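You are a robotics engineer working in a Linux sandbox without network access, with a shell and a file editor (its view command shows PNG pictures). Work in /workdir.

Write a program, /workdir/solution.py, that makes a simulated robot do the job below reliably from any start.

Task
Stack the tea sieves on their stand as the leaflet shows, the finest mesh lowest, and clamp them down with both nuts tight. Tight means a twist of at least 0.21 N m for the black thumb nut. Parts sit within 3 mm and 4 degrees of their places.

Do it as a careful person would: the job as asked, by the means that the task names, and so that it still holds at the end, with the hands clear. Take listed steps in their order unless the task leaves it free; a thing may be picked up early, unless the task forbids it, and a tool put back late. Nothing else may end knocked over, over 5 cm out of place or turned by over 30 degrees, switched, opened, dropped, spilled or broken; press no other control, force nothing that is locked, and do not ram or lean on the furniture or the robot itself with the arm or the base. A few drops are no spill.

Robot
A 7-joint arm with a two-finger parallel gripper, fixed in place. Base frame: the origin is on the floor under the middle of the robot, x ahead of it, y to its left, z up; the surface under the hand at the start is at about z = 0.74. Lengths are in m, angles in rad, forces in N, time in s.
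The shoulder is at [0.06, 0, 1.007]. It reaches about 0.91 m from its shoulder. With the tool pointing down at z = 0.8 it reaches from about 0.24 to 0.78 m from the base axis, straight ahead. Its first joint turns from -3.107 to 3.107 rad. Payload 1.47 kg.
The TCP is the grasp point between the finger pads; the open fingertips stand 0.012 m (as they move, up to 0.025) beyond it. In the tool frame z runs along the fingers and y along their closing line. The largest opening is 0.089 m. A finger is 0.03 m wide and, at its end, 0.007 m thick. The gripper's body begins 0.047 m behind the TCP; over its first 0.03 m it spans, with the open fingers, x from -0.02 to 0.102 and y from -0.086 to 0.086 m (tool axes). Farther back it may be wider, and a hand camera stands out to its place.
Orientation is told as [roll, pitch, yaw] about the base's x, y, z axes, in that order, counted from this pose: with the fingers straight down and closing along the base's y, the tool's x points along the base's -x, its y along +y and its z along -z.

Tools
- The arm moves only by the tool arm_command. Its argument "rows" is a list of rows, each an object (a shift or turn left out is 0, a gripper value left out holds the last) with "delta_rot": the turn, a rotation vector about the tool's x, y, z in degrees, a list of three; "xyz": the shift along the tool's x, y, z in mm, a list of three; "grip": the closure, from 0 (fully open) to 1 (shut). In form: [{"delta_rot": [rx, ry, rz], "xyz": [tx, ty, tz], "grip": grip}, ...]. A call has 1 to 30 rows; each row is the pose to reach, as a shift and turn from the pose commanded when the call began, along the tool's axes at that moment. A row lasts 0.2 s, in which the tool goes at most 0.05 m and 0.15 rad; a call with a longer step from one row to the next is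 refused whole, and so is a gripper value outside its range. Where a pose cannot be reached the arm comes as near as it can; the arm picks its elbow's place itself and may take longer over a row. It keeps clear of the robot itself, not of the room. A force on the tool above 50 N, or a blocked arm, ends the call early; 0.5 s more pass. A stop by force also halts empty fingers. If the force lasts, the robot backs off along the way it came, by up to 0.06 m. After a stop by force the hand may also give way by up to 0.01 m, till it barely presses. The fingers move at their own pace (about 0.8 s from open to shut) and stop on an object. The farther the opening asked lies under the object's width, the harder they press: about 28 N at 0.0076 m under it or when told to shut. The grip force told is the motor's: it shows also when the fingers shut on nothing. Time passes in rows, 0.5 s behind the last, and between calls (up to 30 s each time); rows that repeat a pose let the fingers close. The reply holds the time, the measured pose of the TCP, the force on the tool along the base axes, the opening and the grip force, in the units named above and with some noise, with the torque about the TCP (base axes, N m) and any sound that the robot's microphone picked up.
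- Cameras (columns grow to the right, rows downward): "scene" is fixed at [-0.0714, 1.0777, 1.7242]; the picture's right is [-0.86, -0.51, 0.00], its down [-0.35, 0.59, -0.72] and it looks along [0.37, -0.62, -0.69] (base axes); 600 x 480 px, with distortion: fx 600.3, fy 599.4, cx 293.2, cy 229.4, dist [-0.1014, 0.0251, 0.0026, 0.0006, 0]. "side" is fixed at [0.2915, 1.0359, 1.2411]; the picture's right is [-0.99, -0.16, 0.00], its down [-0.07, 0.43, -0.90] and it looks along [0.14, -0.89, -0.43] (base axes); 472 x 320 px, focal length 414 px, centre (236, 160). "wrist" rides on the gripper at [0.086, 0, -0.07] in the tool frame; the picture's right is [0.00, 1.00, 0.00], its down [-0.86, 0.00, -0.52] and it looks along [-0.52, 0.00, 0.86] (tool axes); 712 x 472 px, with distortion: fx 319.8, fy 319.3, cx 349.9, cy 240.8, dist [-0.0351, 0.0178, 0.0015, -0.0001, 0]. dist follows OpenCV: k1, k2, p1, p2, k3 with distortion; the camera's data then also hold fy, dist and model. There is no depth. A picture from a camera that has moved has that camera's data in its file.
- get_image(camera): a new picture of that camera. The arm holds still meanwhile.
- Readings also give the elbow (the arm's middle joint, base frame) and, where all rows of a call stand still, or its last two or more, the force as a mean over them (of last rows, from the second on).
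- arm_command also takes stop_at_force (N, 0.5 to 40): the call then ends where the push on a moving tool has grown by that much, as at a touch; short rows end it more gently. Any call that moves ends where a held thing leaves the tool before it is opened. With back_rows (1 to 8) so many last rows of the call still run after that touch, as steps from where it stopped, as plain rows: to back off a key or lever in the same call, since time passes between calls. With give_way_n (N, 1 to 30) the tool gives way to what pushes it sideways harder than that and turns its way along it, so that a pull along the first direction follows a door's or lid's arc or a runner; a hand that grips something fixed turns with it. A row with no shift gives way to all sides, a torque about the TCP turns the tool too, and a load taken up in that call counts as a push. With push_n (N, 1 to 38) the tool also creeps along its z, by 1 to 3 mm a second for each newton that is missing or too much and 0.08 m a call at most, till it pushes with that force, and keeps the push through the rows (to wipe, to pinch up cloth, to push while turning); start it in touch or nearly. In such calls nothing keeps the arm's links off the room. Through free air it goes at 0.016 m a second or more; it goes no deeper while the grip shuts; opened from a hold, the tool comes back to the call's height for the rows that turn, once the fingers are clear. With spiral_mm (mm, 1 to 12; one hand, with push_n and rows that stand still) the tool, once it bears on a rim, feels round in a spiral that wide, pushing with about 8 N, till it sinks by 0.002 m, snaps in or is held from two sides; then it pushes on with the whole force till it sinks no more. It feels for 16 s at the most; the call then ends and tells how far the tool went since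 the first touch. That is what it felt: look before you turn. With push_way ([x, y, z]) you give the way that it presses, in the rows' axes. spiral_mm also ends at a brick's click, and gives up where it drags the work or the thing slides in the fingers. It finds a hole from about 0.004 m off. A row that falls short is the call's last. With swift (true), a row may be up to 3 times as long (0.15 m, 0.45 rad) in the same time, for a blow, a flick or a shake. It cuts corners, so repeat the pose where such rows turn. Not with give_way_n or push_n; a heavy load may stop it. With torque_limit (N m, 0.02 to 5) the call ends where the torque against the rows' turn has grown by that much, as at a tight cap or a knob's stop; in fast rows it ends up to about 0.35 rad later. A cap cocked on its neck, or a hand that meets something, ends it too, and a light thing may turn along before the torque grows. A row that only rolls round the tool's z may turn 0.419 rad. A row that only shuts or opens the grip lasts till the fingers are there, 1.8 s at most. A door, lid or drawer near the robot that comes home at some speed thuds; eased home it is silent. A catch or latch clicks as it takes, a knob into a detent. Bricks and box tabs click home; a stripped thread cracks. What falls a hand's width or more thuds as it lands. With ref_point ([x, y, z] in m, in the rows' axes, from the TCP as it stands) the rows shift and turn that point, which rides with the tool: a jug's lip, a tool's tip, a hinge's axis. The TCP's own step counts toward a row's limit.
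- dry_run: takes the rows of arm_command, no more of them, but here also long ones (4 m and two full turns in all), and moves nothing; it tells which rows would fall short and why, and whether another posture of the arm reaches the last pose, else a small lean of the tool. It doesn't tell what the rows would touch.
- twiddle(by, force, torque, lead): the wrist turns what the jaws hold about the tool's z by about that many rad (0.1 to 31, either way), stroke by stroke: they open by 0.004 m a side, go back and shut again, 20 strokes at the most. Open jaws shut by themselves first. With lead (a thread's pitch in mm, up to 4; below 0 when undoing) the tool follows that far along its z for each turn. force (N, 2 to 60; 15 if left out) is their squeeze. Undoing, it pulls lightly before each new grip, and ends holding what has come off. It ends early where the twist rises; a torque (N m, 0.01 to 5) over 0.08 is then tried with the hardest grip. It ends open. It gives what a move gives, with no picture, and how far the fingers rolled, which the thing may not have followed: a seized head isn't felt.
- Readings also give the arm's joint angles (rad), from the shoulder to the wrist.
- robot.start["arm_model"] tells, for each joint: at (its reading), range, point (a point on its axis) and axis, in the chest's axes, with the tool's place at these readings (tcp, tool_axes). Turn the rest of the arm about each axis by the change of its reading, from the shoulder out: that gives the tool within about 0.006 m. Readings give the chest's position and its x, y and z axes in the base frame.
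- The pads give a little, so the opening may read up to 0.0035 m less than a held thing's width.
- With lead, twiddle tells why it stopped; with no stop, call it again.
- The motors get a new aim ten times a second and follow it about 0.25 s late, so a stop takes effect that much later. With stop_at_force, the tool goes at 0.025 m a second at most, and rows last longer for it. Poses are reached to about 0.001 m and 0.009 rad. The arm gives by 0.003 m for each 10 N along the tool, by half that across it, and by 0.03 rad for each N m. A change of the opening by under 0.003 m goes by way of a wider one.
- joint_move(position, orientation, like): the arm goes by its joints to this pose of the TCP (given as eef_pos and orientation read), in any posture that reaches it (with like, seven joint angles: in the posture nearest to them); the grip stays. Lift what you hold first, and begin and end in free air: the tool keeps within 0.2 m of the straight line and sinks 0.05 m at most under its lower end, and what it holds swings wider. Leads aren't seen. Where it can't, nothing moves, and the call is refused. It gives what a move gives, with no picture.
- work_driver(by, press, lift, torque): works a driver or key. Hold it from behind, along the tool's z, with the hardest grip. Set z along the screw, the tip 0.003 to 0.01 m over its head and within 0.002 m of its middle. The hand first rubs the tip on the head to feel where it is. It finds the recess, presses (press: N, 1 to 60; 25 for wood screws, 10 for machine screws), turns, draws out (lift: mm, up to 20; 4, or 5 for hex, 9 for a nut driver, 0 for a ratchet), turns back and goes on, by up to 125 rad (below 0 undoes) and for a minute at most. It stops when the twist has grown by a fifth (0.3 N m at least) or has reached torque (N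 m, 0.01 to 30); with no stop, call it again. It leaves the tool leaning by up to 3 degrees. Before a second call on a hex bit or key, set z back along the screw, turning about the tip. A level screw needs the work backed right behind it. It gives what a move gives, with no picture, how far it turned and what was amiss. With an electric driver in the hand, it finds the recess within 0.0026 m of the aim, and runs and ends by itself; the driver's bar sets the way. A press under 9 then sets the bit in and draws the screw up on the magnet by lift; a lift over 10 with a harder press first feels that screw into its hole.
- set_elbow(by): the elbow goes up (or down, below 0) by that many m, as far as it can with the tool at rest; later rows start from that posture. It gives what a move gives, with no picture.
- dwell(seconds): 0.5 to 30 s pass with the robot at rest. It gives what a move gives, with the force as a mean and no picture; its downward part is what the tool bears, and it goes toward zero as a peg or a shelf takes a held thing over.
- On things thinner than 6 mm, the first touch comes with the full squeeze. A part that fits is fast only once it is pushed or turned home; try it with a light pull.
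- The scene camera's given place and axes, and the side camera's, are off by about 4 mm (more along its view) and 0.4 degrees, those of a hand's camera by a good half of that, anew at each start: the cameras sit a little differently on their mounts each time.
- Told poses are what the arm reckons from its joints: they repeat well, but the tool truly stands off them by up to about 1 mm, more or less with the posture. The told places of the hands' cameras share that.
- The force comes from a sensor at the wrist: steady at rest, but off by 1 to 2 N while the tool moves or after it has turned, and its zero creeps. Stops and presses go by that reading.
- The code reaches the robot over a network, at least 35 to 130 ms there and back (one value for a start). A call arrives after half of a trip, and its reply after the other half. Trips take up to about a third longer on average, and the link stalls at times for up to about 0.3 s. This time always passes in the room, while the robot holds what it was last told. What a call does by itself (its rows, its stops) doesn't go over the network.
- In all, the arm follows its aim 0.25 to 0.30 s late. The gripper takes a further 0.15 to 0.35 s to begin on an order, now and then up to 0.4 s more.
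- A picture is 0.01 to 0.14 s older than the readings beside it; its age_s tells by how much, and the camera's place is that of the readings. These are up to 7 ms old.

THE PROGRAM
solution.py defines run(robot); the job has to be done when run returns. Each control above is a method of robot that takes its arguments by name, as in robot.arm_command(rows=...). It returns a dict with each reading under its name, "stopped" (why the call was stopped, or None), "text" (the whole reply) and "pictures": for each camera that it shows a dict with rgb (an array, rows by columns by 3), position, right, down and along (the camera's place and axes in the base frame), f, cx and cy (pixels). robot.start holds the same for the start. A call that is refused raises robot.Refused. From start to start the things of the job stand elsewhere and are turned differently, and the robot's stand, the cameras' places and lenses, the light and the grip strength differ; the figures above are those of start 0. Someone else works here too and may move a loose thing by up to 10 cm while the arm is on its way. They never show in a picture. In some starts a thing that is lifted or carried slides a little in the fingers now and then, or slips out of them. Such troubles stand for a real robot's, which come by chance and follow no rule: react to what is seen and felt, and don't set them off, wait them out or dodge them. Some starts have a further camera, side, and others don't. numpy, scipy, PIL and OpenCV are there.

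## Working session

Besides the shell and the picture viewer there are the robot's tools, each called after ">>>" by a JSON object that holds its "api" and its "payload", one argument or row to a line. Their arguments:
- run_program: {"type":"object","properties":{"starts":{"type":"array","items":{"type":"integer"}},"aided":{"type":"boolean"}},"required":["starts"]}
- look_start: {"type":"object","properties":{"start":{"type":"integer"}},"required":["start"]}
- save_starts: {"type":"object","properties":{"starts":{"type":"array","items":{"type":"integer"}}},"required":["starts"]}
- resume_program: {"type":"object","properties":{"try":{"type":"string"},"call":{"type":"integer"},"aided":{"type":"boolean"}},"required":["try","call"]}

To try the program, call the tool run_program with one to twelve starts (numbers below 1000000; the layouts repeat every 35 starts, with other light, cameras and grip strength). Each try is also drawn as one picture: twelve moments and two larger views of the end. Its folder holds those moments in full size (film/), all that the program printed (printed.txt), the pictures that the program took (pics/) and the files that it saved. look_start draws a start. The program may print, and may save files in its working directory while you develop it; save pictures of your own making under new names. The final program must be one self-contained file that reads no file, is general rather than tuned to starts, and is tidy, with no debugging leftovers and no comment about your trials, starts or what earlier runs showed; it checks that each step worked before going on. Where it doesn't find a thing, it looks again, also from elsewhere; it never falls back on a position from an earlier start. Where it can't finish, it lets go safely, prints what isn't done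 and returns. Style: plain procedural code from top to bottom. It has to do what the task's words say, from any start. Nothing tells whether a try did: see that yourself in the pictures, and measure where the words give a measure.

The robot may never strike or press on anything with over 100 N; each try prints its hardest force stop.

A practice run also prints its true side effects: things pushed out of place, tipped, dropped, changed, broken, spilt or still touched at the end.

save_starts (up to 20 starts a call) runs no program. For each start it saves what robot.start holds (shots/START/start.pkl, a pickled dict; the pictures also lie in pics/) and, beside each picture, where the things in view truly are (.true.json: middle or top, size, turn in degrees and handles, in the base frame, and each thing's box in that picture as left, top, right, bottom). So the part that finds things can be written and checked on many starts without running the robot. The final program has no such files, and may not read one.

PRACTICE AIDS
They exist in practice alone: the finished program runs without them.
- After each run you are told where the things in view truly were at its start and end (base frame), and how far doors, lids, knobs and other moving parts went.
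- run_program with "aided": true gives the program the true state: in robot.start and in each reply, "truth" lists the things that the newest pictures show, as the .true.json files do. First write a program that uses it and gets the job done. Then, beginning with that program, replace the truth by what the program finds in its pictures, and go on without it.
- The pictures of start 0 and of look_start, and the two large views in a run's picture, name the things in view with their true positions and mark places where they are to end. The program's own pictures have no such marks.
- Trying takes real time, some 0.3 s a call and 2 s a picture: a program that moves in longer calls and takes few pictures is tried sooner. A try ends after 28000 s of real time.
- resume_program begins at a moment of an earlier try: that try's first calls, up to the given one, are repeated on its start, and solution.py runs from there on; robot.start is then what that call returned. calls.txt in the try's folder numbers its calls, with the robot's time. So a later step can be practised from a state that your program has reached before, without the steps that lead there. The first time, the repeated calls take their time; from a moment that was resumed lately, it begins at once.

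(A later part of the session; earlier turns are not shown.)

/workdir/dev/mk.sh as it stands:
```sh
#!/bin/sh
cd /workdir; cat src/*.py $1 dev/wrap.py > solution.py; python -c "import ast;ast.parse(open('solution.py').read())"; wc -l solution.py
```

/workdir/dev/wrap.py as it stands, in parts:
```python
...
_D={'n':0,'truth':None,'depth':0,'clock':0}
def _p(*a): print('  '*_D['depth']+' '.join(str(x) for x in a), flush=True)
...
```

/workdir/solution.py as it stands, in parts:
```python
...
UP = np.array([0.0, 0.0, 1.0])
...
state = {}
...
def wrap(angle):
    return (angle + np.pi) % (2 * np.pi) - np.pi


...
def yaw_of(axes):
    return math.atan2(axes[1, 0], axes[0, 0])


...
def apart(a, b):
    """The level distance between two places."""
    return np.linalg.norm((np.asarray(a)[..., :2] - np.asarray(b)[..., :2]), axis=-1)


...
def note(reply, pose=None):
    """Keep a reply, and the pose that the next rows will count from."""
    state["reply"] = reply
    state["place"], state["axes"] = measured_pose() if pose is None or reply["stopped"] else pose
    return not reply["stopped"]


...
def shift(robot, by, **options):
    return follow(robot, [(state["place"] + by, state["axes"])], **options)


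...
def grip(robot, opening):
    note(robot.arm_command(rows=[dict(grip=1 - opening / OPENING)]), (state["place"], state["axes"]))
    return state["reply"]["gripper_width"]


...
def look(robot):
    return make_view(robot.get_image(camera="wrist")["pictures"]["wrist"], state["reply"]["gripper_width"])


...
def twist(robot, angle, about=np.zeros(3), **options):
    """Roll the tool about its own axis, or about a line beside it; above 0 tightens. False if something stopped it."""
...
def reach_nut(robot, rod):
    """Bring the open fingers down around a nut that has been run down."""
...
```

>>> {"api": "run_program", "payload": {
  "starts": [211,212,213,214,215,216,218,219,220,221,222,223]
}}

```text
start 211: the program ran to its end; ended at 617 s after 319 calls; force stops 0; side effects: none; picture: runs/057_start211/film.png
truly, at the start (base frame, m): sieve stand middle [0.444, 0.359, 0.836], turned -33.0 degrees; sieve pan middle [0.704, 0.263, 0.754], turned 140.0 degrees; black test sieve middle [0.213, 0.388, 0.754], turned -134.0 degrees; yellow test sieve middle [0.526, 0.178, 0.754], turned 118.0 degrees; green test sieve middle [0.218, 0.638, 0.754], turned -145.0 degrees; blue test sieve middle [0.681, 0.045, 0.754], turned -31.0 degrees; red test sieve middle [0.338, 0.552, 0.754], turned 130.0 degrees; sieve lid middle [0.068, 0.546, 0.752], turned 58.0 degrees; clamp bar middle [0.347, 0.252, 0.754], turned 154.0 degrees; black thumb nut middle [0.449, 0.112, 0.75], turned -34.0 degrees; black thumb nut middle [0.501, 0.032, 0.75], turned -151.0 degrees; sieve leaflet middle [0.438, 0.725, 0.873], turned -47.0 degrees
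truly, at the end (base frame, m): sieve stand middle [0.444, 0.359, 0.836], turned -33.0 degrees; sieve pan middle [0.444, 0.358, 0.77], turned 170.0 degrees; black test sieve middle [0.444, 0.359, 0.792], turned 166.0 degrees; yellow test sieve middle [0.444, 0.359, 0.814], turned 178.0 degrees; green test sieve middle [0.444, 0.359, 0.836], turned -175.0 degrees; blue test sieve middle [0.444, 0.36, 0.858], turned 14.0 degrees; red test sieve middle [0.443, 0.36, 0.88], turned 100.0 degrees; sieve lid middle [0.443, 0.36, 0.9], turned -2.0 degrees; clamp bar middle [0.444, 0.36, 0.911], turned 147.0 degrees; black thumb nut middle [0.389, 0.396, 0.935], turned 57.0 degrees; black thumb nut middle [0.499, 0.323, 0.935], turned 36.0 degrees
The sieves are stacked and clamped.

start 212: the program ran to its end; ended at 620 s after 330 calls; force stops 0; side effects: none; picture: runs/057_start212/film.png
truly, at the start (base frame, m): sieve stand middle [0.527, 0.343, 0.836], turned -45.0 degrees; sieve pan middle [0.78, 0.13, 0.754], turned -25.0 degrees; black test sieve middle [0.293, 0.357, 0.754], turned -134.0 degrees; yellow test sieve middle [0.582, 0.169, 0.754], turned 43.0 degrees; green test sieve middle [0.307, 0.628, 0.754], turned -151.0 degrees; blue test sieve middle [0.712, 0.307, 0.754], turned 129.0 degrees; red test sieve middle [0.421, 0.515, 0.754], turned 125.0 degrees; sieve lid middle [0.16, 0.534, 0.752], turned 2.0 degrees; clamp bar middle [0.407, 0.265, 0.754], turned 174.0 degrees; black thumb nut middle [0.67, 0.061, 0.75], turned -49.0 degrees; black thumb nut middle [0.622, 0.014, 0.75], turned 43.0 degrees
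truly, at the end (base frame, m): sieve stand middle [0.527, 0.343, 0.836], turned -45.0 degrees; sieve pan middle [0.526, 0.343, 0.77], turned 5.0 degrees; black test sieve middle [0.526, 0.343, 0.792], turned -164.0 degrees; yellow test sieve middle [0.526, 0.344, 0.814], turned 72.0 degrees; green test sieve middle [0.527, 0.344, 0.836], turned 152.0 degrees; blue test sieve middle [0.526, 0.343, 0.858], turned 129.0 degrees; red test sieve middle [0.526, 0.344, 0.88], turned 109.0 degrees; sieve lid middle [0.527, 0.344, 0.9], turned -58.0 degrees; clamp bar middle [0.526, 0.344, 0.911], turned 135.0 degrees; black thumb nut middle [0.48, 0.39, 0.935], turned 117.0 degrees; black thumb nut middle [0.573, 0.296, 0.935], turned -122.0 degrees
The sieves are stacked and clamped.

start 213: the program ran to its end; ended at 708 s after 369 calls; force stops 0; side effects: none; picture: runs/057_start213/film.png
truly, at the start (base frame, m): sieve stand middle [0.321, 0.431, 0.836], turned -45.0 degrees; sieve pan middle [0.673, 0.279, 0.754], turned 151.0 degrees; black test sieve middle [0.087, 0.46, 0.754], turned 34.0 degrees; yellow test sieve middle [0.354, 0.191, 0.754], turned 29.0 degrees; green test sieve middle [0.053, 0.759, 0.754], turned 150.0 degrees; blue test sieve middle [0.49, 0.303, 0.754], turned 119.0 degrees; red test sieve middle [0.189, 0.561, 0.754], turned 153.0 degrees; sieve lid middle [-0.043, 0.585, 0.752], turned -124.0 degrees; clamp bar middle [0.237, 0.355, 0.754], turned -39.0 degrees; black thumb nut middle [0.467, 0.125, 0.75], turned 4.0 degrees; black thumb nut middle [0.419, 0.032, 0.75], turned -32.0 degrees; sieve leaflet middle [0.337, 0.797, 0.873], turned -31.0 degrees
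truly, at the end (base frame, m): sieve stand middle [0.321, 0.431, 0.836], turned -46.0 degrees; sieve pan middle [0.321, 0.43, 0.77], turned -165.0 degrees; black test sieve middle [0.322, 0.43, 0.792], turned 3.0 degrees; yellow test sieve middle [0.322, 0.43, 0.814], turned 73.0 degrees; green test sieve middle [0.322, 0.431, 0.836], turned 105.0 degrees; blue test sieve middle [0.322, 0.431, 0.858], turned 149.0 degrees; red test sieve middle [0.322, 0.431, 0.88], turned 4.0 degrees; sieve lid middle [0.321, 0.432, 0.9], turned -154.0 degrees; clamp bar middle [0.321, 0.432, 0.911], turned 134.0 degrees; black thumb nut middle [0.368, 0.384, 0.935], turned -140.0 degrees; black thumb nut middle [0.275, 0.478, 0.935], turned 117.0 degrees
The green isn't in its place yet; trying again.
The bar isn't in its place yet; trying again.
The sieves are stacked and clamped.

start 214: the program ran to its end; ended at 610 s after 320 calls; force stops 0; side effects: none; picture: runs/057_start214/film.png
truly, at the start (base frame, m): sieve stand middle [0.38, 0.351, 0.836], turned -40.0 degrees; sieve pan middle [0.597, 0.109, 0.754], turned 141.0 degrees; black test sieve middle [0.185, 0.29, 0.754], turned 168.0 degrees; yellow test sieve middle [0.436, 0.147, 0.754], turned 135.0 degrees; green test sieve middle [0.192, 0.619, 0.754], turned 107.0 degrees; blue test sieve middle [0.582, 0.308, 0.754], turned 114.0 degrees; red test sieve middle [0.271, 0.495, 0.754], turned -133.0 degrees; sieve lid middle [0.075, 0.513, 0.752], turned 116.0 degrees; clamp bar middle [0.303, 0.195, 0.754], turned 85.0 degrees; black thumb nut middle [0.56, -0.049, 0.75], turned -163.0 degrees; black thumb nut middle [0.731, 0.149, 0.75], turned -1.0 degrees
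truly, at the end (base frame, m): sieve stand middle [0.38, 0.351, 0.836], turned -41.0 degrees; sieve pan middle [0.38, 0.351, 0.77], turned -175.0 degrees; black test sieve middle [0.379, 0.351, 0.792], turned 137.0 degrees; yellow test sieve middle [0.38, 0.351, 0.814], turned -178.0 degrees; green test sieve middle [0.38, 0.351, 0.836], turned 76.0 degrees; blue test sieve middle [0.38, 0.351, 0.858], turned 129.0 degrees; red test sieve middle [0.38, 0.352, 0.88], turned -148.0 degrees; sieve lid middle [0.38, 0.351, 0.9], turned 70.0 degrees; clamp bar middle [0.38, 0.352, 0.911], turned 139.0 degrees; black thumb nut middle [0.43, 0.309, 0.935], turned 78.0 degrees; black thumb nut middle [0.329, 0.394, 0.935], turned 106.0 degrees
The sieves are stacked and clamped.

start 215: the program ran to its end; ended at 637 s after 335 calls; force stops 0; side effects: none; picture: runs/057_start215/film.png
truly, at the start (base frame, m): sieve stand middle [0.43, 0.392, 0.836], turned -48.0 degrees; sieve pan middle [0.757, 0.177, 0.754], turned 98.0 degrees; black test sieve middle [0.228, 0.442, 0.754], turned -74.0 degrees; yellow test sieve middle [0.488, 0.182, 0.754], turned 56.0 degrees; green test sieve middle [0.226, 0.676, 0.754], turned -59.0 degrees; blue test sieve middle [0.583, 0.288, 0.754], turned -33.0 degrees; red test sieve middle [0.344, 0.561, 0.754], turned 120.0 degrees; sieve lid middle [0.083, 0.591, 0.752], turned -78.0 degrees; clamp bar middle [0.311, 0.296, 0.754], turned -93.0 degrees; black thumb nut middle [0.58, 0.044, 0.75], turned -96.0 degrees; black thumb nut middle [0.696, 0.019, 0.75], turned -147.0 degrees
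truly, at the end (base frame, m): sieve stand middle [0.43, 0.392, 0.836], turned -49.0 degrees; sieve pan middle [0.429, 0.391, 0.77], turned 158.0 degrees; black test sieve middle [0.429, 0.391, 0.792], turned -105.0 degrees; yellow test sieve middle [0.429, 0.39, 0.814], turned 100.0 degrees; green test sieve middle [0.43, 0.391, 0.836], turned -90.0 degrees; blue test sieve middle [0.43, 0.391, 0.858], turned -20.0 degrees; red test sieve middle [0.429, 0.392, 0.88], turned 104.0 degrees; sieve lid middle [0.429, 0.392, 0.9], turned -108.0 degrees; clamp bar middle [0.43, 0.392, 0.911], turned -49.0 degrees; black thumb nut middle [0.473, 0.343, 0.935], turned 139.0 degrees; black thumb nut middle [0.386, 0.442, 0.935], turned 7.0 degrees
The green isn't in its place yet; trying again.
The sieves are stacked and clamped.

start 216: the program ran to its end; ended at 642 s after 317 calls; force stops 0; side effects: none; picture: runs/057_start216/film.png
truly, at the start (base frame, m): sieve stand middle [0.321, 0.487, 0.836], turned -45.0 degrees; sieve pan middle [0.45, 0.359, 0.754], turned -47.0 degrees; black test sieve middle [0.083, 0.542, 0.754], turned -75.0 degrees; yellow test sieve middle [0.385, 0.15, 0.754], turned 175.0 degrees; green test sieve middle [0.125, 0.776, 0.754], turned -98.0 degrees; blue test sieve middle [0.523, 0.516, 0.754], turned -101.0 degrees; red test sieve middle [0.23, 0.679, 0.754], turned 131.0 degrees; sieve lid middle [-0.031, 0.659, 0.752], turned -72.0 degrees; clamp bar middle [0.26, 0.289, 0.754], turned -78.0 degrees; black thumb nut middle [0.581, 0.282, 0.75], turned 17.0 degrees; black thumb nut middle [0.519, 0.266, 0.75], turned 30.0 degrees
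truly, at the end (base frame, m): sieve stand middle [0.321, 0.487, 0.836], turned -45.0 degrees; sieve pan middle [0.321, 0.487, 0.77], turned -17.0 degrees; black test sieve middle [0.32, 0.487, 0.792], turned -121.0 degrees; yellow test sieve middle [0.321, 0.486, 0.814], turned -108.0 degrees; green test sieve middle [0.321, 0.486, 0.836], turned -143.0 degrees; blue test sieve middle [0.321, 0.487, 0.858], turned -86.0 degrees; red test sieve middle [0.32, 0.488, 0.88], turned 101.0 degrees; sieve lid middle [0.32, 0.487, 0.9], turned -102.0 degrees; clamp bar middle [0.32, 0.487, 0.911], turned -45.0 degrees; black thumb nut middle [0.367, 0.441, 0.935], turned -44.0 degrees; black thumb nut middle [0.274, 0.534, 0.935], turned 179.0 degrees
The sieves are stacked and clamped.

start 218: the program ran to its end; ended at 598 s after 315 calls; force stops 0; side effects: none; picture: runs/057_start218/film.png
truly, at the start (base frame, m): sieve stand middle [0.451, 0.376, 0.836], turned -34.0 degrees; sieve pan middle [0.763, 0.236, 0.754], turned 12.0 degrees; black test sieve middle [0.325, 0.235, 0.754], turned 133.0 degrees; yellow test sieve middle [0.609, 0.084, 0.754], turned 139.0 degrees; green test sieve middle [0.183, 0.662, 0.754], turned -18.0 degrees; blue test sieve middle [0.629, 0.307, 0.754], turned 142.0 degrees; red test sieve middle [0.317, 0.533, 0.754], turned 152.0 degrees; sieve lid middle [0.114, 0.535, 0.752], turned -134.0 degrees; clamp bar middle [0.435, 0.241, 0.754], turned 135.0 degrees; black thumb nut middle [0.425, 0.108, 0.75], turned 107.0 degrees; black thumb nut middle [0.401, 0.164, 0.75], turned -114.0 degrees
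truly, at the end (base frame, m): sieve stand middle [0.451, 0.376, 0.836], turned -34.0 degrees; sieve pan middle [0.451, 0.375, 0.77], turned 56.0 degrees; black test sieve middle [0.451, 0.375, 0.792], turned 132.0 degrees; yellow test sieve middle [0.45, 0.375, 0.814], turned -161.0 degrees; green test sieve middle [0.451, 0.375, 0.836], turned -64.0 degrees; blue test sieve middle [0.451, 0.375, 0.858], turned 156.0 degrees; red test sieve middle [0.45, 0.375, 0.88], turned 136.0 degrees; sieve lid middle [0.451, 0.376, 0.9], turned -179.0 degrees; clamp bar middle [0.452, 0.376, 0.911], turned 146.0 degrees; black thumb nut middle [0.397, 0.413, 0.935], turned -138.0 degrees; black thumb nut middle [0.506, 0.338, 0.935], turned 74.0 degrees; travel set leaflet middle [0.846, 0.486, 0.873], turned 135.0 degrees
The sieves are stacked and clamped.

start 219: the program ran to its end; ended at 598 s after 325 calls; force stops 0; side effects: none; picture: runs/057_start219/film.png
truly, at the start (base frame, m): sieve stand middle [0.527, 0.414, 0.836], turned -45.0 degrees; sieve pan middle [0.854, 0.219, 0.754], turned 94.0 degrees; black test sieve middle [0.265, 0.455, 0.754], turned -100.0 degrees; yellow test sieve middle [0.554, 0.201, 0.754], turned -19.0 degrees; green test sieve middle [0.249, 0.683, 0.754], turned -132.0 degrees; blue test sieve middle [0.707, 0.276, 0.754], turned -132.0 degrees; red test sieve middle [0.397, 0.558, 0.754], turned 150.0 degrees; sieve lid middle [0.158, 0.557, 0.752], turned 43.0 degrees; clamp bar middle [0.435, 0.318, 0.754], turned -29.0 degrees; black thumb nut middle [0.673, 0.139, 0.75], turned 139.0 degrees; black thumb nut middle [0.767, 0.106, 0.75], turned -60.0 degrees
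truly, at the end (base frame, m): sieve stand middle [0.527, 0.414, 0.836], turned -45.0 degrees; sieve pan middle [0.527, 0.414, 0.77], turned 124.0 degrees; black test sieve middle [0.527, 0.414, 0.792], turned -146.0 degrees; yellow test sieve middle [0.527, 0.413, 0.814], turned 12.0 degrees; green test sieve middle [0.527, 0.413, 0.836], turned -179.0 degrees; blue test sieve middle [0.527, 0.414, 0.858], turned -87.0 degrees; red test sieve middle [0.527, 0.414, 0.88], turned 120.0 degrees; sieve lid middle [0.527, 0.413, 0.9], turned -1.0 degrees; clamp bar middle [0.527, 0.415, 0.911], turned -45.0 degrees; black thumb nut middle [0.573, 0.367, 0.935], turned -82.0 degrees; black thumb nut middle [0.48, 0.461, 0.935], turned 42.0 degrees
The sieves are stacked and clamped.

start 220: the program ran to its end; ended at 762 s after 432 calls; force stops 0; side effects: none; picture: runs/057_start220/film.png
truly, at the start (base frame, m): sieve stand middle [0.456, 0.414, 0.836], turned -45.0 degrees; sieve pan middle [0.787, 0.303, 0.754], turned -38.0 degrees; black test sieve middle [0.268, 0.482, 0.754], turned -26.0 degrees; yellow test sieve middle [0.566, 0.188, 0.754], turned 108.0 degrees; green test sieve middle [0.249, 0.691, 0.754], turned 140.0 degrees; blue test sieve middle [0.64, 0.45, 0.754], turned -164.0 degrees; red test sieve middle [0.381, 0.573, 0.754], turned 133.0 degrees; sieve lid middle [0.129, 0.573, 0.752], turned -109.0 degrees; clamp bar middle [0.36, 0.303, 0.754], turned -46.0 degrees; black thumb nut middle [0.434, 0.163, 0.75], turned -37.0 degrees; black thumb nut middle [0.697, 0.244, 0.75], turned 134.0 degrees
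truly, at the end (base frame, m): sieve stand middle [0.456, 0.414, 0.836], turned -45.0 degrees; sieve pan middle [0.456, 0.413, 0.77], turned -10.0 degrees; black test sieve middle [0.456, 0.413, 0.792], turned -57.0 degrees; yellow test sieve middle [0.456, 0.412, 0.814], turned 142.0 degrees; green test sieve middle [0.456, 0.413, 0.836], turned 105.0 degrees; blue test sieve middle [0.456, 0.414, 0.858], turned 176.0 degrees; red test sieve middle [0.456, 0.415, 0.88], turned 134.0 degrees; sieve lid middle [0.455, 0.415, 0.9], turned -143.0 degrees; clamp bar middle [0.455, 0.414, 0.911], turned -45.0 degrees; black thumb nut middle [0.503, 0.367, 0.935], turned 74.0 degrees; black thumb nut middle [0.409, 0.461, 0.935], turned -97.0 degrees
The black has slipped out of the fingers.
The black isn't in its place yet; trying again.
The green isn't in its place yet; trying again.
The green isn't in its place yet; trying again.
The blue isn't in its place yet; trying again.
The blue isn't in its place yet; trying again.
The red isn't in its place yet; trying again.
The sieves are stacked and clamped.

start 221: the program ran to its end; ended at 759 s after 399 calls; force stops 0; side effects: none; picture: runs/057_start221/film.png
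truly, at the start (base frame, m): sieve stand middle [0.292, 0.472, 0.836], turned -45.0 degrees; sieve pan middle [0.624, 0.3, 0.754], turned 159.0 degrees; black test sieve middle [0.068, 0.497, 0.754], turned -141.0 degrees; yellow test sieve middle [0.324, 0.232, 0.754], turned 32.0 degrees; green test sieve middle [0.071, 0.721, 0.754], turned -37.0 degrees; blue test sieve middle [0.464, 0.367, 0.754], turned 117.0 degrees; red test sieve middle [0.178, 0.614, 0.754], turned 105.0 degrees; sieve lid middle [-0.06, 0.586, 0.752], turned -26.0 degrees; clamp bar middle [0.186, 0.396, 0.754], turned -72.0 degrees; black thumb nut middle [0.41, 0.082, 0.75], turned -58.0 degrees; black thumb nut middle [0.634, 0.128, 0.75], turned -29.0 degrees
truly, at the end (base frame, m): sieve stand middle [0.292, 0.472, 0.836], turned -45.0 degrees; sieve pan middle [0.292, 0.471, 0.77], turned -157.0 degrees; black test sieve middle [0.291, 0.471, 0.792], turned -171.0 degrees; yellow test sieve middle [0.292, 0.471, 0.814], turned 92.0 degrees; green test sieve middle [0.293, 0.471, 0.836], turned -64.0 degrees; blue test sieve middle [0.292, 0.471, 0.858], turned 132.0 degrees; red test sieve middle [0.291, 0.471, 0.88], turned 89.0 degrees; sieve lid middle [0.291, 0.472, 0.9], turned -41.0 degrees; clamp bar middle [0.292, 0.472, 0.911], turned -45.0 degrees; black thumb nut middle [0.246, 0.518, 0.935], turned 74.0 degrees; black thumb nut middle [0.339, 0.425, 0.935], turned 165.0 degrees; sieve leaflet middle [0.275, 0.8, 0.873], turned -48.0 degrees
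The nut has slipped out of the fingers.
The nut isn't on its rod yet; trying again.
The nut has slipped out of the fingers.
The nut isn't on its rod yet; trying again.
The nut isn't on its rod yet; trying again.
The nut isn't on its rod yet; trying again.
The sieves are stacked and clamped.

start 222: the program ran to its end; ended at 830 s after 430 calls; force stops 0; side effects: none; picture: runs/057_start222/film.png
truly, at the start (base frame, m): sieve stand middle [0.666, 0.029, 0.836], turned -176.0 degrees; sieve pan middle [0.76, -0.126, 0.754], turned -124.0 degrees; black test sieve middle [0.454, 0.189, 0.754], turned -58.0 degrees; yellow test sieve middle [0.442, -0.174, 0.754], turned -106.0 degrees; green test sieve middle [0.666, 0.381, 0.754], turned -168.0 degrees; blue test sieve middle [0.592, -0.134, 0.754], turned -2.0 degrees; red test sieve middle [0.616, 0.185, 0.754], turned 43.0 degrees; sieve lid middle [0.482, 0.349, 0.752], turned -83.0 degrees; clamp bar middle [0.444, 0.002, 0.754], turned -103.0 degrees; black thumb nut middle [0.584, -0.242, 0.75], turned -176.0 degrees; black thumb nut middle [0.717, -0.236, 0.75], turned -81.0 degrees
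truly, at the end (base frame, m): sieve stand middle [0.666, 0.029, 0.836], turned -176.0 degrees; sieve pan middle [0.667, 0.03, 0.77], turned -111.0 degrees; black test sieve middle [0.667, 0.03, 0.792], turned -28.0 degrees; yellow test sieve middle [0.666, 0.029, 0.814], turned -133.0 degrees; green test sieve middle [0.667, 0.03, 0.836], turned 147.0 degrees; blue test sieve middle [0.666, 0.03, 0.858], turned -32.0 degrees; red test sieve middle [0.667, 0.03, 0.88], turned 42.0 degrees; sieve lid middle [0.667, 0.031, 0.9], turned -98.0 degrees; clamp bar middle [0.666, 0.03, 0.911], turned 4.0 degrees; black thumb nut middle [0.6, 0.025, 0.935], turned 27.0 degrees; black thumb nut middle [0.732, 0.033, 0.935], turned 128.0 degrees; sieve leaflet middle [0.905, 0.233, 0.873], turned -89.0 degrees
The bar has slipped out of the fingers.
The bar isn't in its place yet; trying again.
The bar isn't in its place yet; trying again.
The bar isn't in its place yet; trying again.
The nut has slipped out of the fingers.
The nut isn't on its rod yet; trying again.
The nut isn't on its rod yet; trying again.
The nut isn't on its rod yet; trying again.
The sieves are stacked and clamped.

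start 223: the program ran to its end; ended at 607 s after 306 calls; force stops 0; side effects: none; picture: runs/057_start223/film.png
truly, at the start (base frame, m): sieve stand middle [0.463, 0.424, 0.836], turned -43.0 degrees; sieve pan middle [0.837, 0.245, 0.754], turned -2.0 degrees; black test sieve middle [0.277, 0.395, 0.754], turned -152.0 degrees; yellow test sieve middle [0.517, 0.234, 0.754], turned 44.0 degrees; green test sieve middle [0.201, 0.681, 0.754], turned -23.0 degrees; blue test sieve middle [0.698, 0.339, 0.754], turned 53.0 degrees; red test sieve middle [0.347, 0.56, 0.754], turned 49.0 degrees; sieve lid middle [0.128, 0.525, 0.752], turned -55.0 degrees; clamp bar middle [0.439, 0.17, 0.754], turned 124.0 degrees; black thumb nut middle [0.693, 0.202, 0.75], turned -42.0 degrees; black thumb nut middle [0.608, 0.145, 0.75], turned 179.0 degrees
truly, at the end (base frame, m): sieve stand middle [0.463, 0.424, 0.836], turned -43.0 degrees; sieve pan middle [0.464, 0.424, 0.77], turned 28.0 degrees; black test sieve middle [0.463, 0.423, 0.792], turned 177.0 degrees; yellow test sieve middle [0.464, 0.423, 0.814], turned -17.0 degrees; green test sieve middle [0.464, 0.424, 0.836], turned -68.0 degrees; blue test sieve middle [0.463, 0.425, 0.858], turned 68.0 degrees; red test sieve middle [0.462, 0.425, 0.88], turned 34.0 degrees; sieve lid middle [0.463, 0.425, 0.9], turned -85.0 degrees; clamp bar middle [0.463, 0.424, 0.911], turned 137.0 degrees; black thumb nut middle [0.512, 0.379, 0.935], turned 135.0 degrees; black thumb nut middle [0.415, 0.469, 0.935], turned -76.0 degrees
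The sieves are stacked and clamped.
```

```bash
cd /workdir; cp solution.py dev/final_057.py; cat > dev/exp15.py <<'EOF'
_PEEK=()
def run(robot):
    state.clear(); note(robot.start)
    state.update(mount=np.zeros(3), parts=[], done=[], nuts={})
    def nuts():
        look(robot); return sorted([t for t in _D['truth'] if 'nut' in t['name']],key=lambda t:t['centre'][0])
    N=nuts(); _p('RESULT start',[(t['centre'],t['yaw']) for t in N])
    for k,t in enumerate(N):
        c=np.array(t['centre']); state['nuts'][k]=c
        reach_nut(robot,k)
        off=wrap(6*(yaw_of(state['axes'])-math.radians(t['yaw'])))/6
        twist(robot,off); w=grip(robot,0.0); M=[]
        for s in range(40):
            twist(robot,0.015); note(robot.dwell(seconds=0.5),(state['place'],state['axes'])); M.append(state['reply']['moment'][2])
            if M[-1]>0.30: break
        grip(robot,0.044); shift(robot,UP*0.07,settle=True)
        now=[x for x in nuts() if apart(x['centre'],c)<0.01]
        _p('RESULT nut',k,'width',w,'moments',M,'yaw before',t['yaw'],'after',[x['yaw'] for x in now])
EOF
dev/mk.sh dev/exp15.py; tail -1 runs/057_start223/calls.txt runs/057_start222/calls.txt 2>/dev/null || (tail -n1 runs/057_start223/calls.txt; tail -n1 runs/057_start222/calls.txt)
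```

```text
1520 solution.py
306 607.1 s arm_command
430 830.0 s arm_command
```

>>> {"api": "resume_program", "payload": {
  "try": "runs/057_start223",
  "call": 306,
  "aided": true
}}

```text
start 223: the program ran to its end; ended at 631 s after 19 calls; force stops 0; side effects: none; picture: runs/058_start223/film.png
truly, at the start (base frame, m): sieve stand middle [0.463, 0.424, 0.836], turned -43.0 degrees; sieve pan middle [0.837, 0.245, 0.754], turned -2.0 degrees; black test sieve middle [0.277, 0.395, 0.754], turned -152.0 degrees; yellow test sieve middle [0.517, 0.234, 0.754], turned 44.0 degrees; green test sieve middle [0.201, 0.681, 0.754], turned -23.0 degrees; blue test sieve middle [0.698, 0.339, 0.754], turned 53.0 degrees; red test sieve middle [0.347, 0.56, 0.754], turned 49.0 degrees; sieve lid middle [0.128, 0.525, 0.752], turned -55.0 degrees; clamp bar middle [0.439, 0.17, 0.754], turned 124.0 degrees; black thumb nut middle [0.693, 0.202, 0.75], turned -42.0 degrees; black thumb nut middle [0.608, 0.145, 0.75], turned 179.0 degrees
truly, at the end (base frame, m): sieve stand middle [0.463, 0.424, 0.836], turned -43.0 degrees; sieve pan middle [0.464, 0.424, 0.77], turned 28.0 degrees; black test sieve middle [0.463, 0.423, 0.792], turned 177.0 degrees; yellow test sieve middle [0.464, 0.423, 0.814], turned -17.0 degrees; green test sieve middle [0.464, 0.424, 0.836], turned -68.0 degrees; blue test sieve middle [0.463, 0.425, 0.858], turned 68.0 degrees; red test sieve middle [0.462, 0.425, 0.88], turned 34.0 degrees; sieve lid middle [0.463, 0.425, 0.9], turned -85.0 degrees; clamp bar middle [0.463, 0.424, 0.911], turned 137.0 degrees; black thumb nut middle [0.512, 0.379, 0.935], turned 135.0 degrees; black thumb nut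 middle [0.415, 0.469, 0.935], turned -76.0 degrees; sieve leaflet middle [0.494, 0.776, 0.873], turned -47.0 degrees
```

>>> {"api": "resume_program", "payload": {
  "try": "runs/057_start222",
  "call": 430,
  "aided": true
}}

```text
start 222: the program ran to its end; ended at 856 s after 25 calls; force stops 0; side effects: none; picture: runs/059_start222/film.png
truly, at the start (base frame, m): sieve stand middle [0.666, 0.029, 0.836], turned -176.0 degrees; sieve pan middle [0.76, -0.126, 0.754], turned -124.0 degrees; black test sieve middle [0.454, 0.189, 0.754], turned -58.0 degrees; yellow test sieve middle [0.442, -0.174, 0.754], turned -106.0 degrees; green test sieve middle [0.666, 0.381, 0.754], turned -168.0 degrees; blue test sieve middle [0.592, -0.134, 0.754], turned -2.0 degrees; red test sieve middle [0.616, 0.185, 0.754], turned 43.0 degrees; sieve lid middle [0.482, 0.349, 0.752], turned -83.0 degrees; clamp bar middle [0.444, 0.002, 0.754], turned -103.0 degrees; black thumb nut middle [0.584, -0.242, 0.75], turned -176.0 degrees; black thumb nut middle [0.717, -0.236, 0.75], turned -81.0 degrees
truly, at the end (base frame, m): sieve stand middle [0.666, 0.029, 0.836], turned -176.0 degrees; sieve pan middle [0.667, 0.03, 0.77], turned -111.0 degrees; black test sieve middle [0.667, 0.03, 0.792], turned -28.0 degrees; yellow test sieve middle [0.666, 0.029, 0.814], turned -133.0 degrees; green test sieve middle [0.667, 0.03, 0.836], turned 147.0 degrees; blue test sieve middle [0.666, 0.03, 0.858], turned -32.0 degrees; red test sieve middle [0.667, 0.03, 0.88], turned 42.0 degrees; sieve lid middle [0.667, 0.031, 0.9], turned -98.0 degrees; clamp bar middle [0.666, 0.03, 0.911], turned 4.0 degrees; black thumb nut middle [0.6, 0.025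, 0.935], turned 27.0 degrees; black thumb nut middle [0.732, 0.033, 0.935], turned 128.0 degrees; sieve leaflet middle [0.905, 0.233, 0.873], turned -89.0 degrees; travel set leaflet middle [0.991, -0.205, 0.873], turned 90.0 degrees
```

```bash
cd /workdir; cp dev/final_057.py solution.py; grep -hE "RESULT|Error" runs/05[89]_start22*/printed.txt | cut -c1-400
```

```text
RESULT start [([0.415, 0.469, 0.935], -76.0), ([0.512, 0.379, 0.935], 135.0)]
RESULT nut 0 width 0.0268 moments [0.33] yaw before -76.0 after [-76.0]
RESULT nut 1 width 0.0268 moments [0.34] yaw before 135.0 after [135.0]
RESULT start [([0.6, 0.025, 0.935], 27.0), ([0.732, 0.033, 0.935], 128.0)]
RESULT nut 0 width 0.0268 moments [0.08, 0.29, 0.56] yaw before 27.0 after [27.0]
RESULT nut 1 width 0.0268 moments [0.14, 0.35] yaw before 128.0 after [128.0]
```

```bash
cd /workdir; cat src/*.py | cmp - solution.py && cmp solution.py runs/057_start223/solution.py && echo "solution.py is the version of the last 12 tries"; grep -nE "open\(|pickle|truth|import |print\(|TODO|start [0-9]" solution.py; python - <<'EOF'
import glob,cv2,numpy as np
ims=[]
for d in sorted(glob.glob('runs/057_start*')):
    im=cv2.imread(sorted(glob.glob(d+'/film/*.png'))[-1]); im=cv2.resize(im,(500,400),interpolation=cv2.INTER_AREA)
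    cv2.putText(im,d[-3:],(4,20),0,0.7,(0,255,255),2); ims.append(im)
cv2.imwrite('view/a.png',np.vstack([np.hstack(ims[i:i+4]) for i in range(0,12,4)]))
EOF
for d in runs/057_start*; do echo $d $(grep -c slipped $d/printed.txt); done
```

```text
solution.py is the version of the last 12 tries
8:import math
10:import cv2
11:import numpy as np
12:from scipy import ndimage
13:from scipy.spatial import ConvexHull
14:from scipy.spatial.transform import Rotation
681:def footprint(thing):
703:    known = widen(np.any([footprint(thing) for thing in [state["stand"], *state["parts"]]], 0), 0.005) > 0
712:    layers = [state["room"], footprint(stand) * PLATE_TOP, (apart(MAP, stand["place"]) < RIM + 0.002) * state["stack"]]
715:    layers += [footprint(thing) * (thing["place"][2] - TABLE) for thing in state["parts"] if thing is not without]
1203:        print(f"The {part_of(plan['kind'])} has slipped out of the fingers.")
1240:        print(f"The {part} isn't in its place yet; trying again.")
1352:        print("The nut isn't on its rod yet; trying again.")
1418:        print("The robot refused a call:", refusal)
1424:    print("Not done: " + ", ".join(left) if left else "The sieves are stacked and clamped.")
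runs/057_start211 0
runs/057_start212 0
runs/057_start213 0
runs/057_start214 0
runs/057_start215 0
runs/057_start216 0
runs/057_start218 0
runs/057_start219 0
runs/057_start220 1
runs/057_start221 2
runs/057_start222 2
runs/057_start223 0
```

View /workdir/view/a.png

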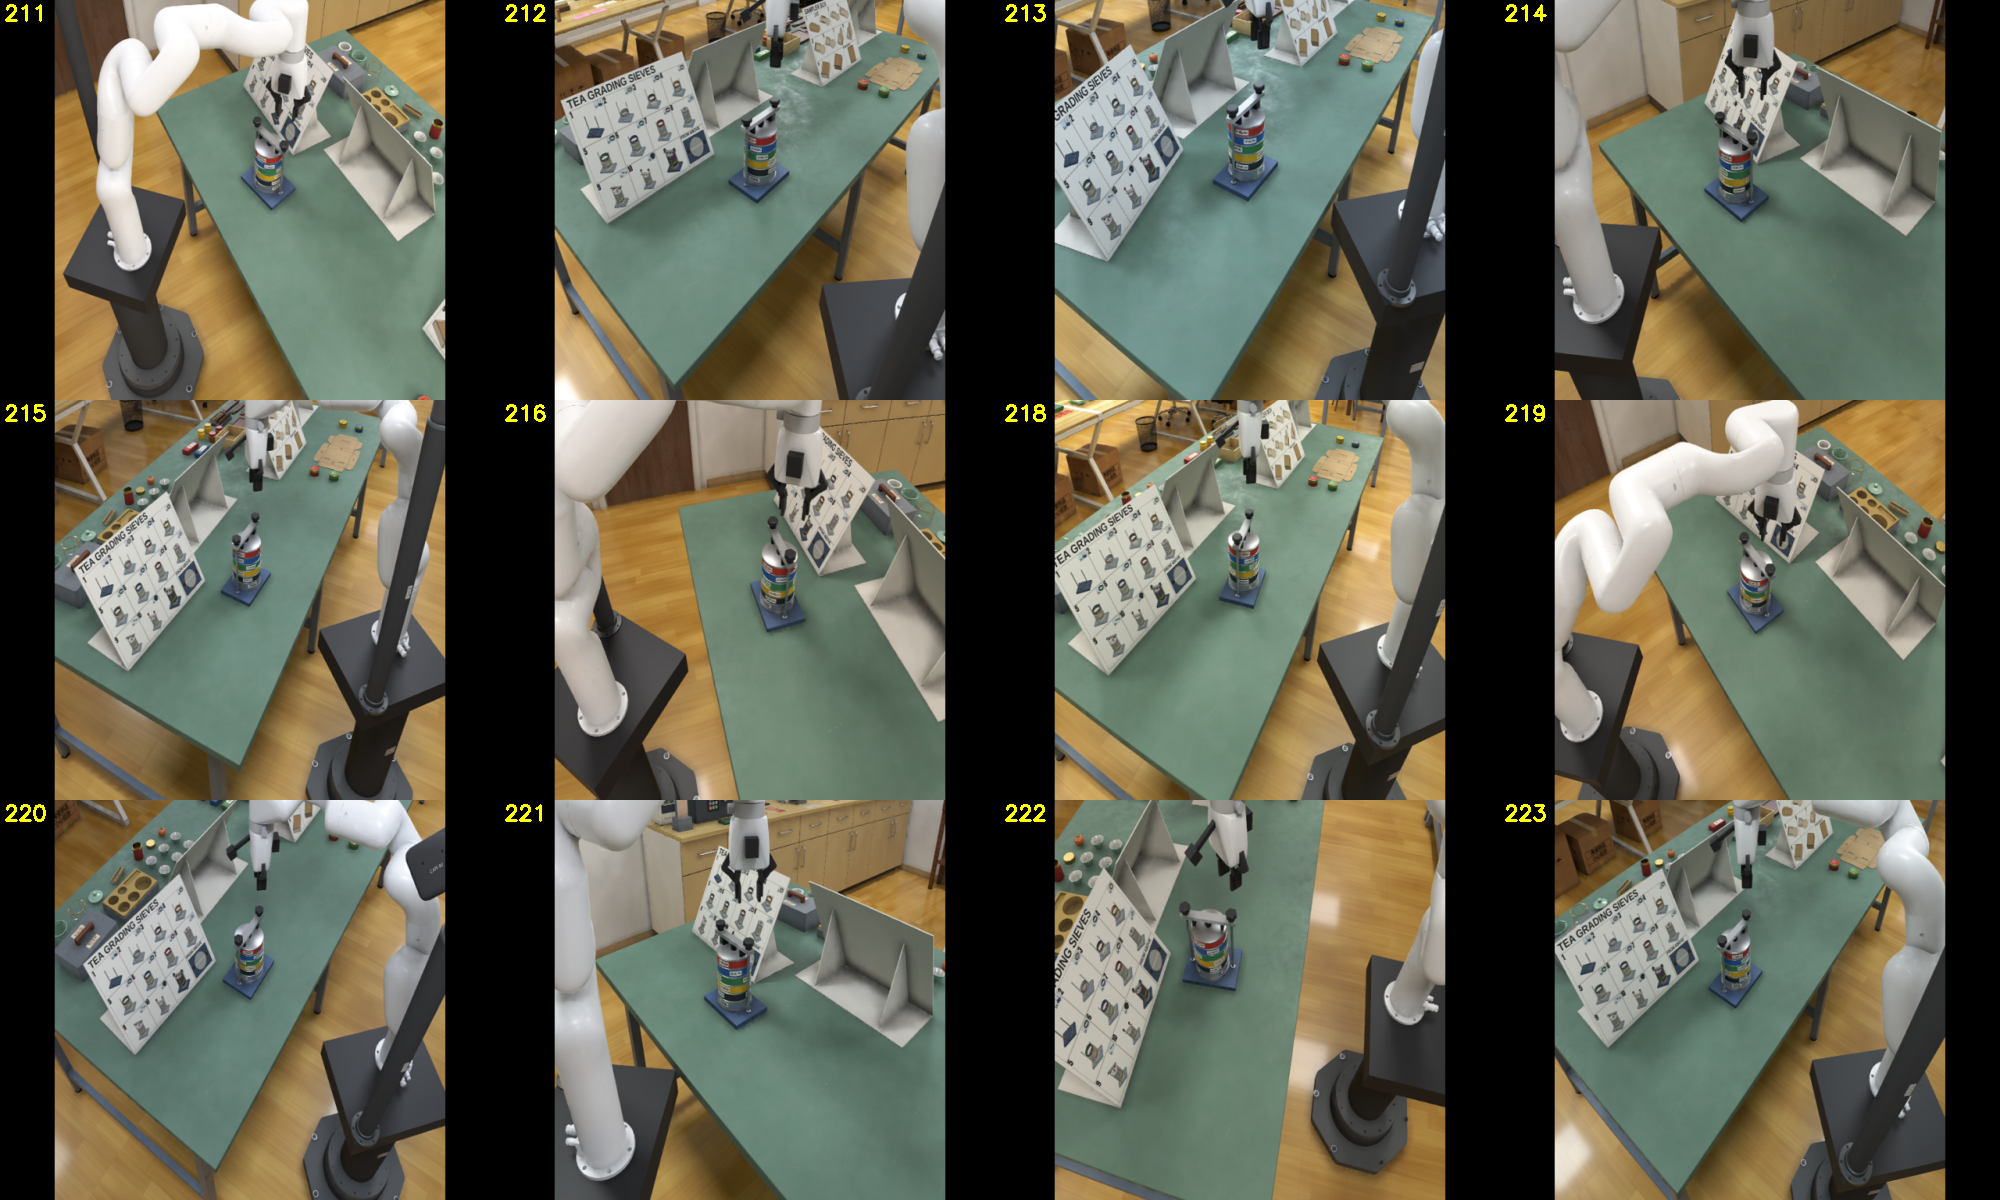

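```bash
cd /workdir && cmp solution.py dev/final_057.py && echo identical && python3 -c "import ast;ast.parse(open('solution.py').read());print('parses')" && wc -l solution.py && grep -nE "open\(|pickle|imwrite|imread|truth" solution.py | head
```

```text
identical
parses
1424 solution.py
```

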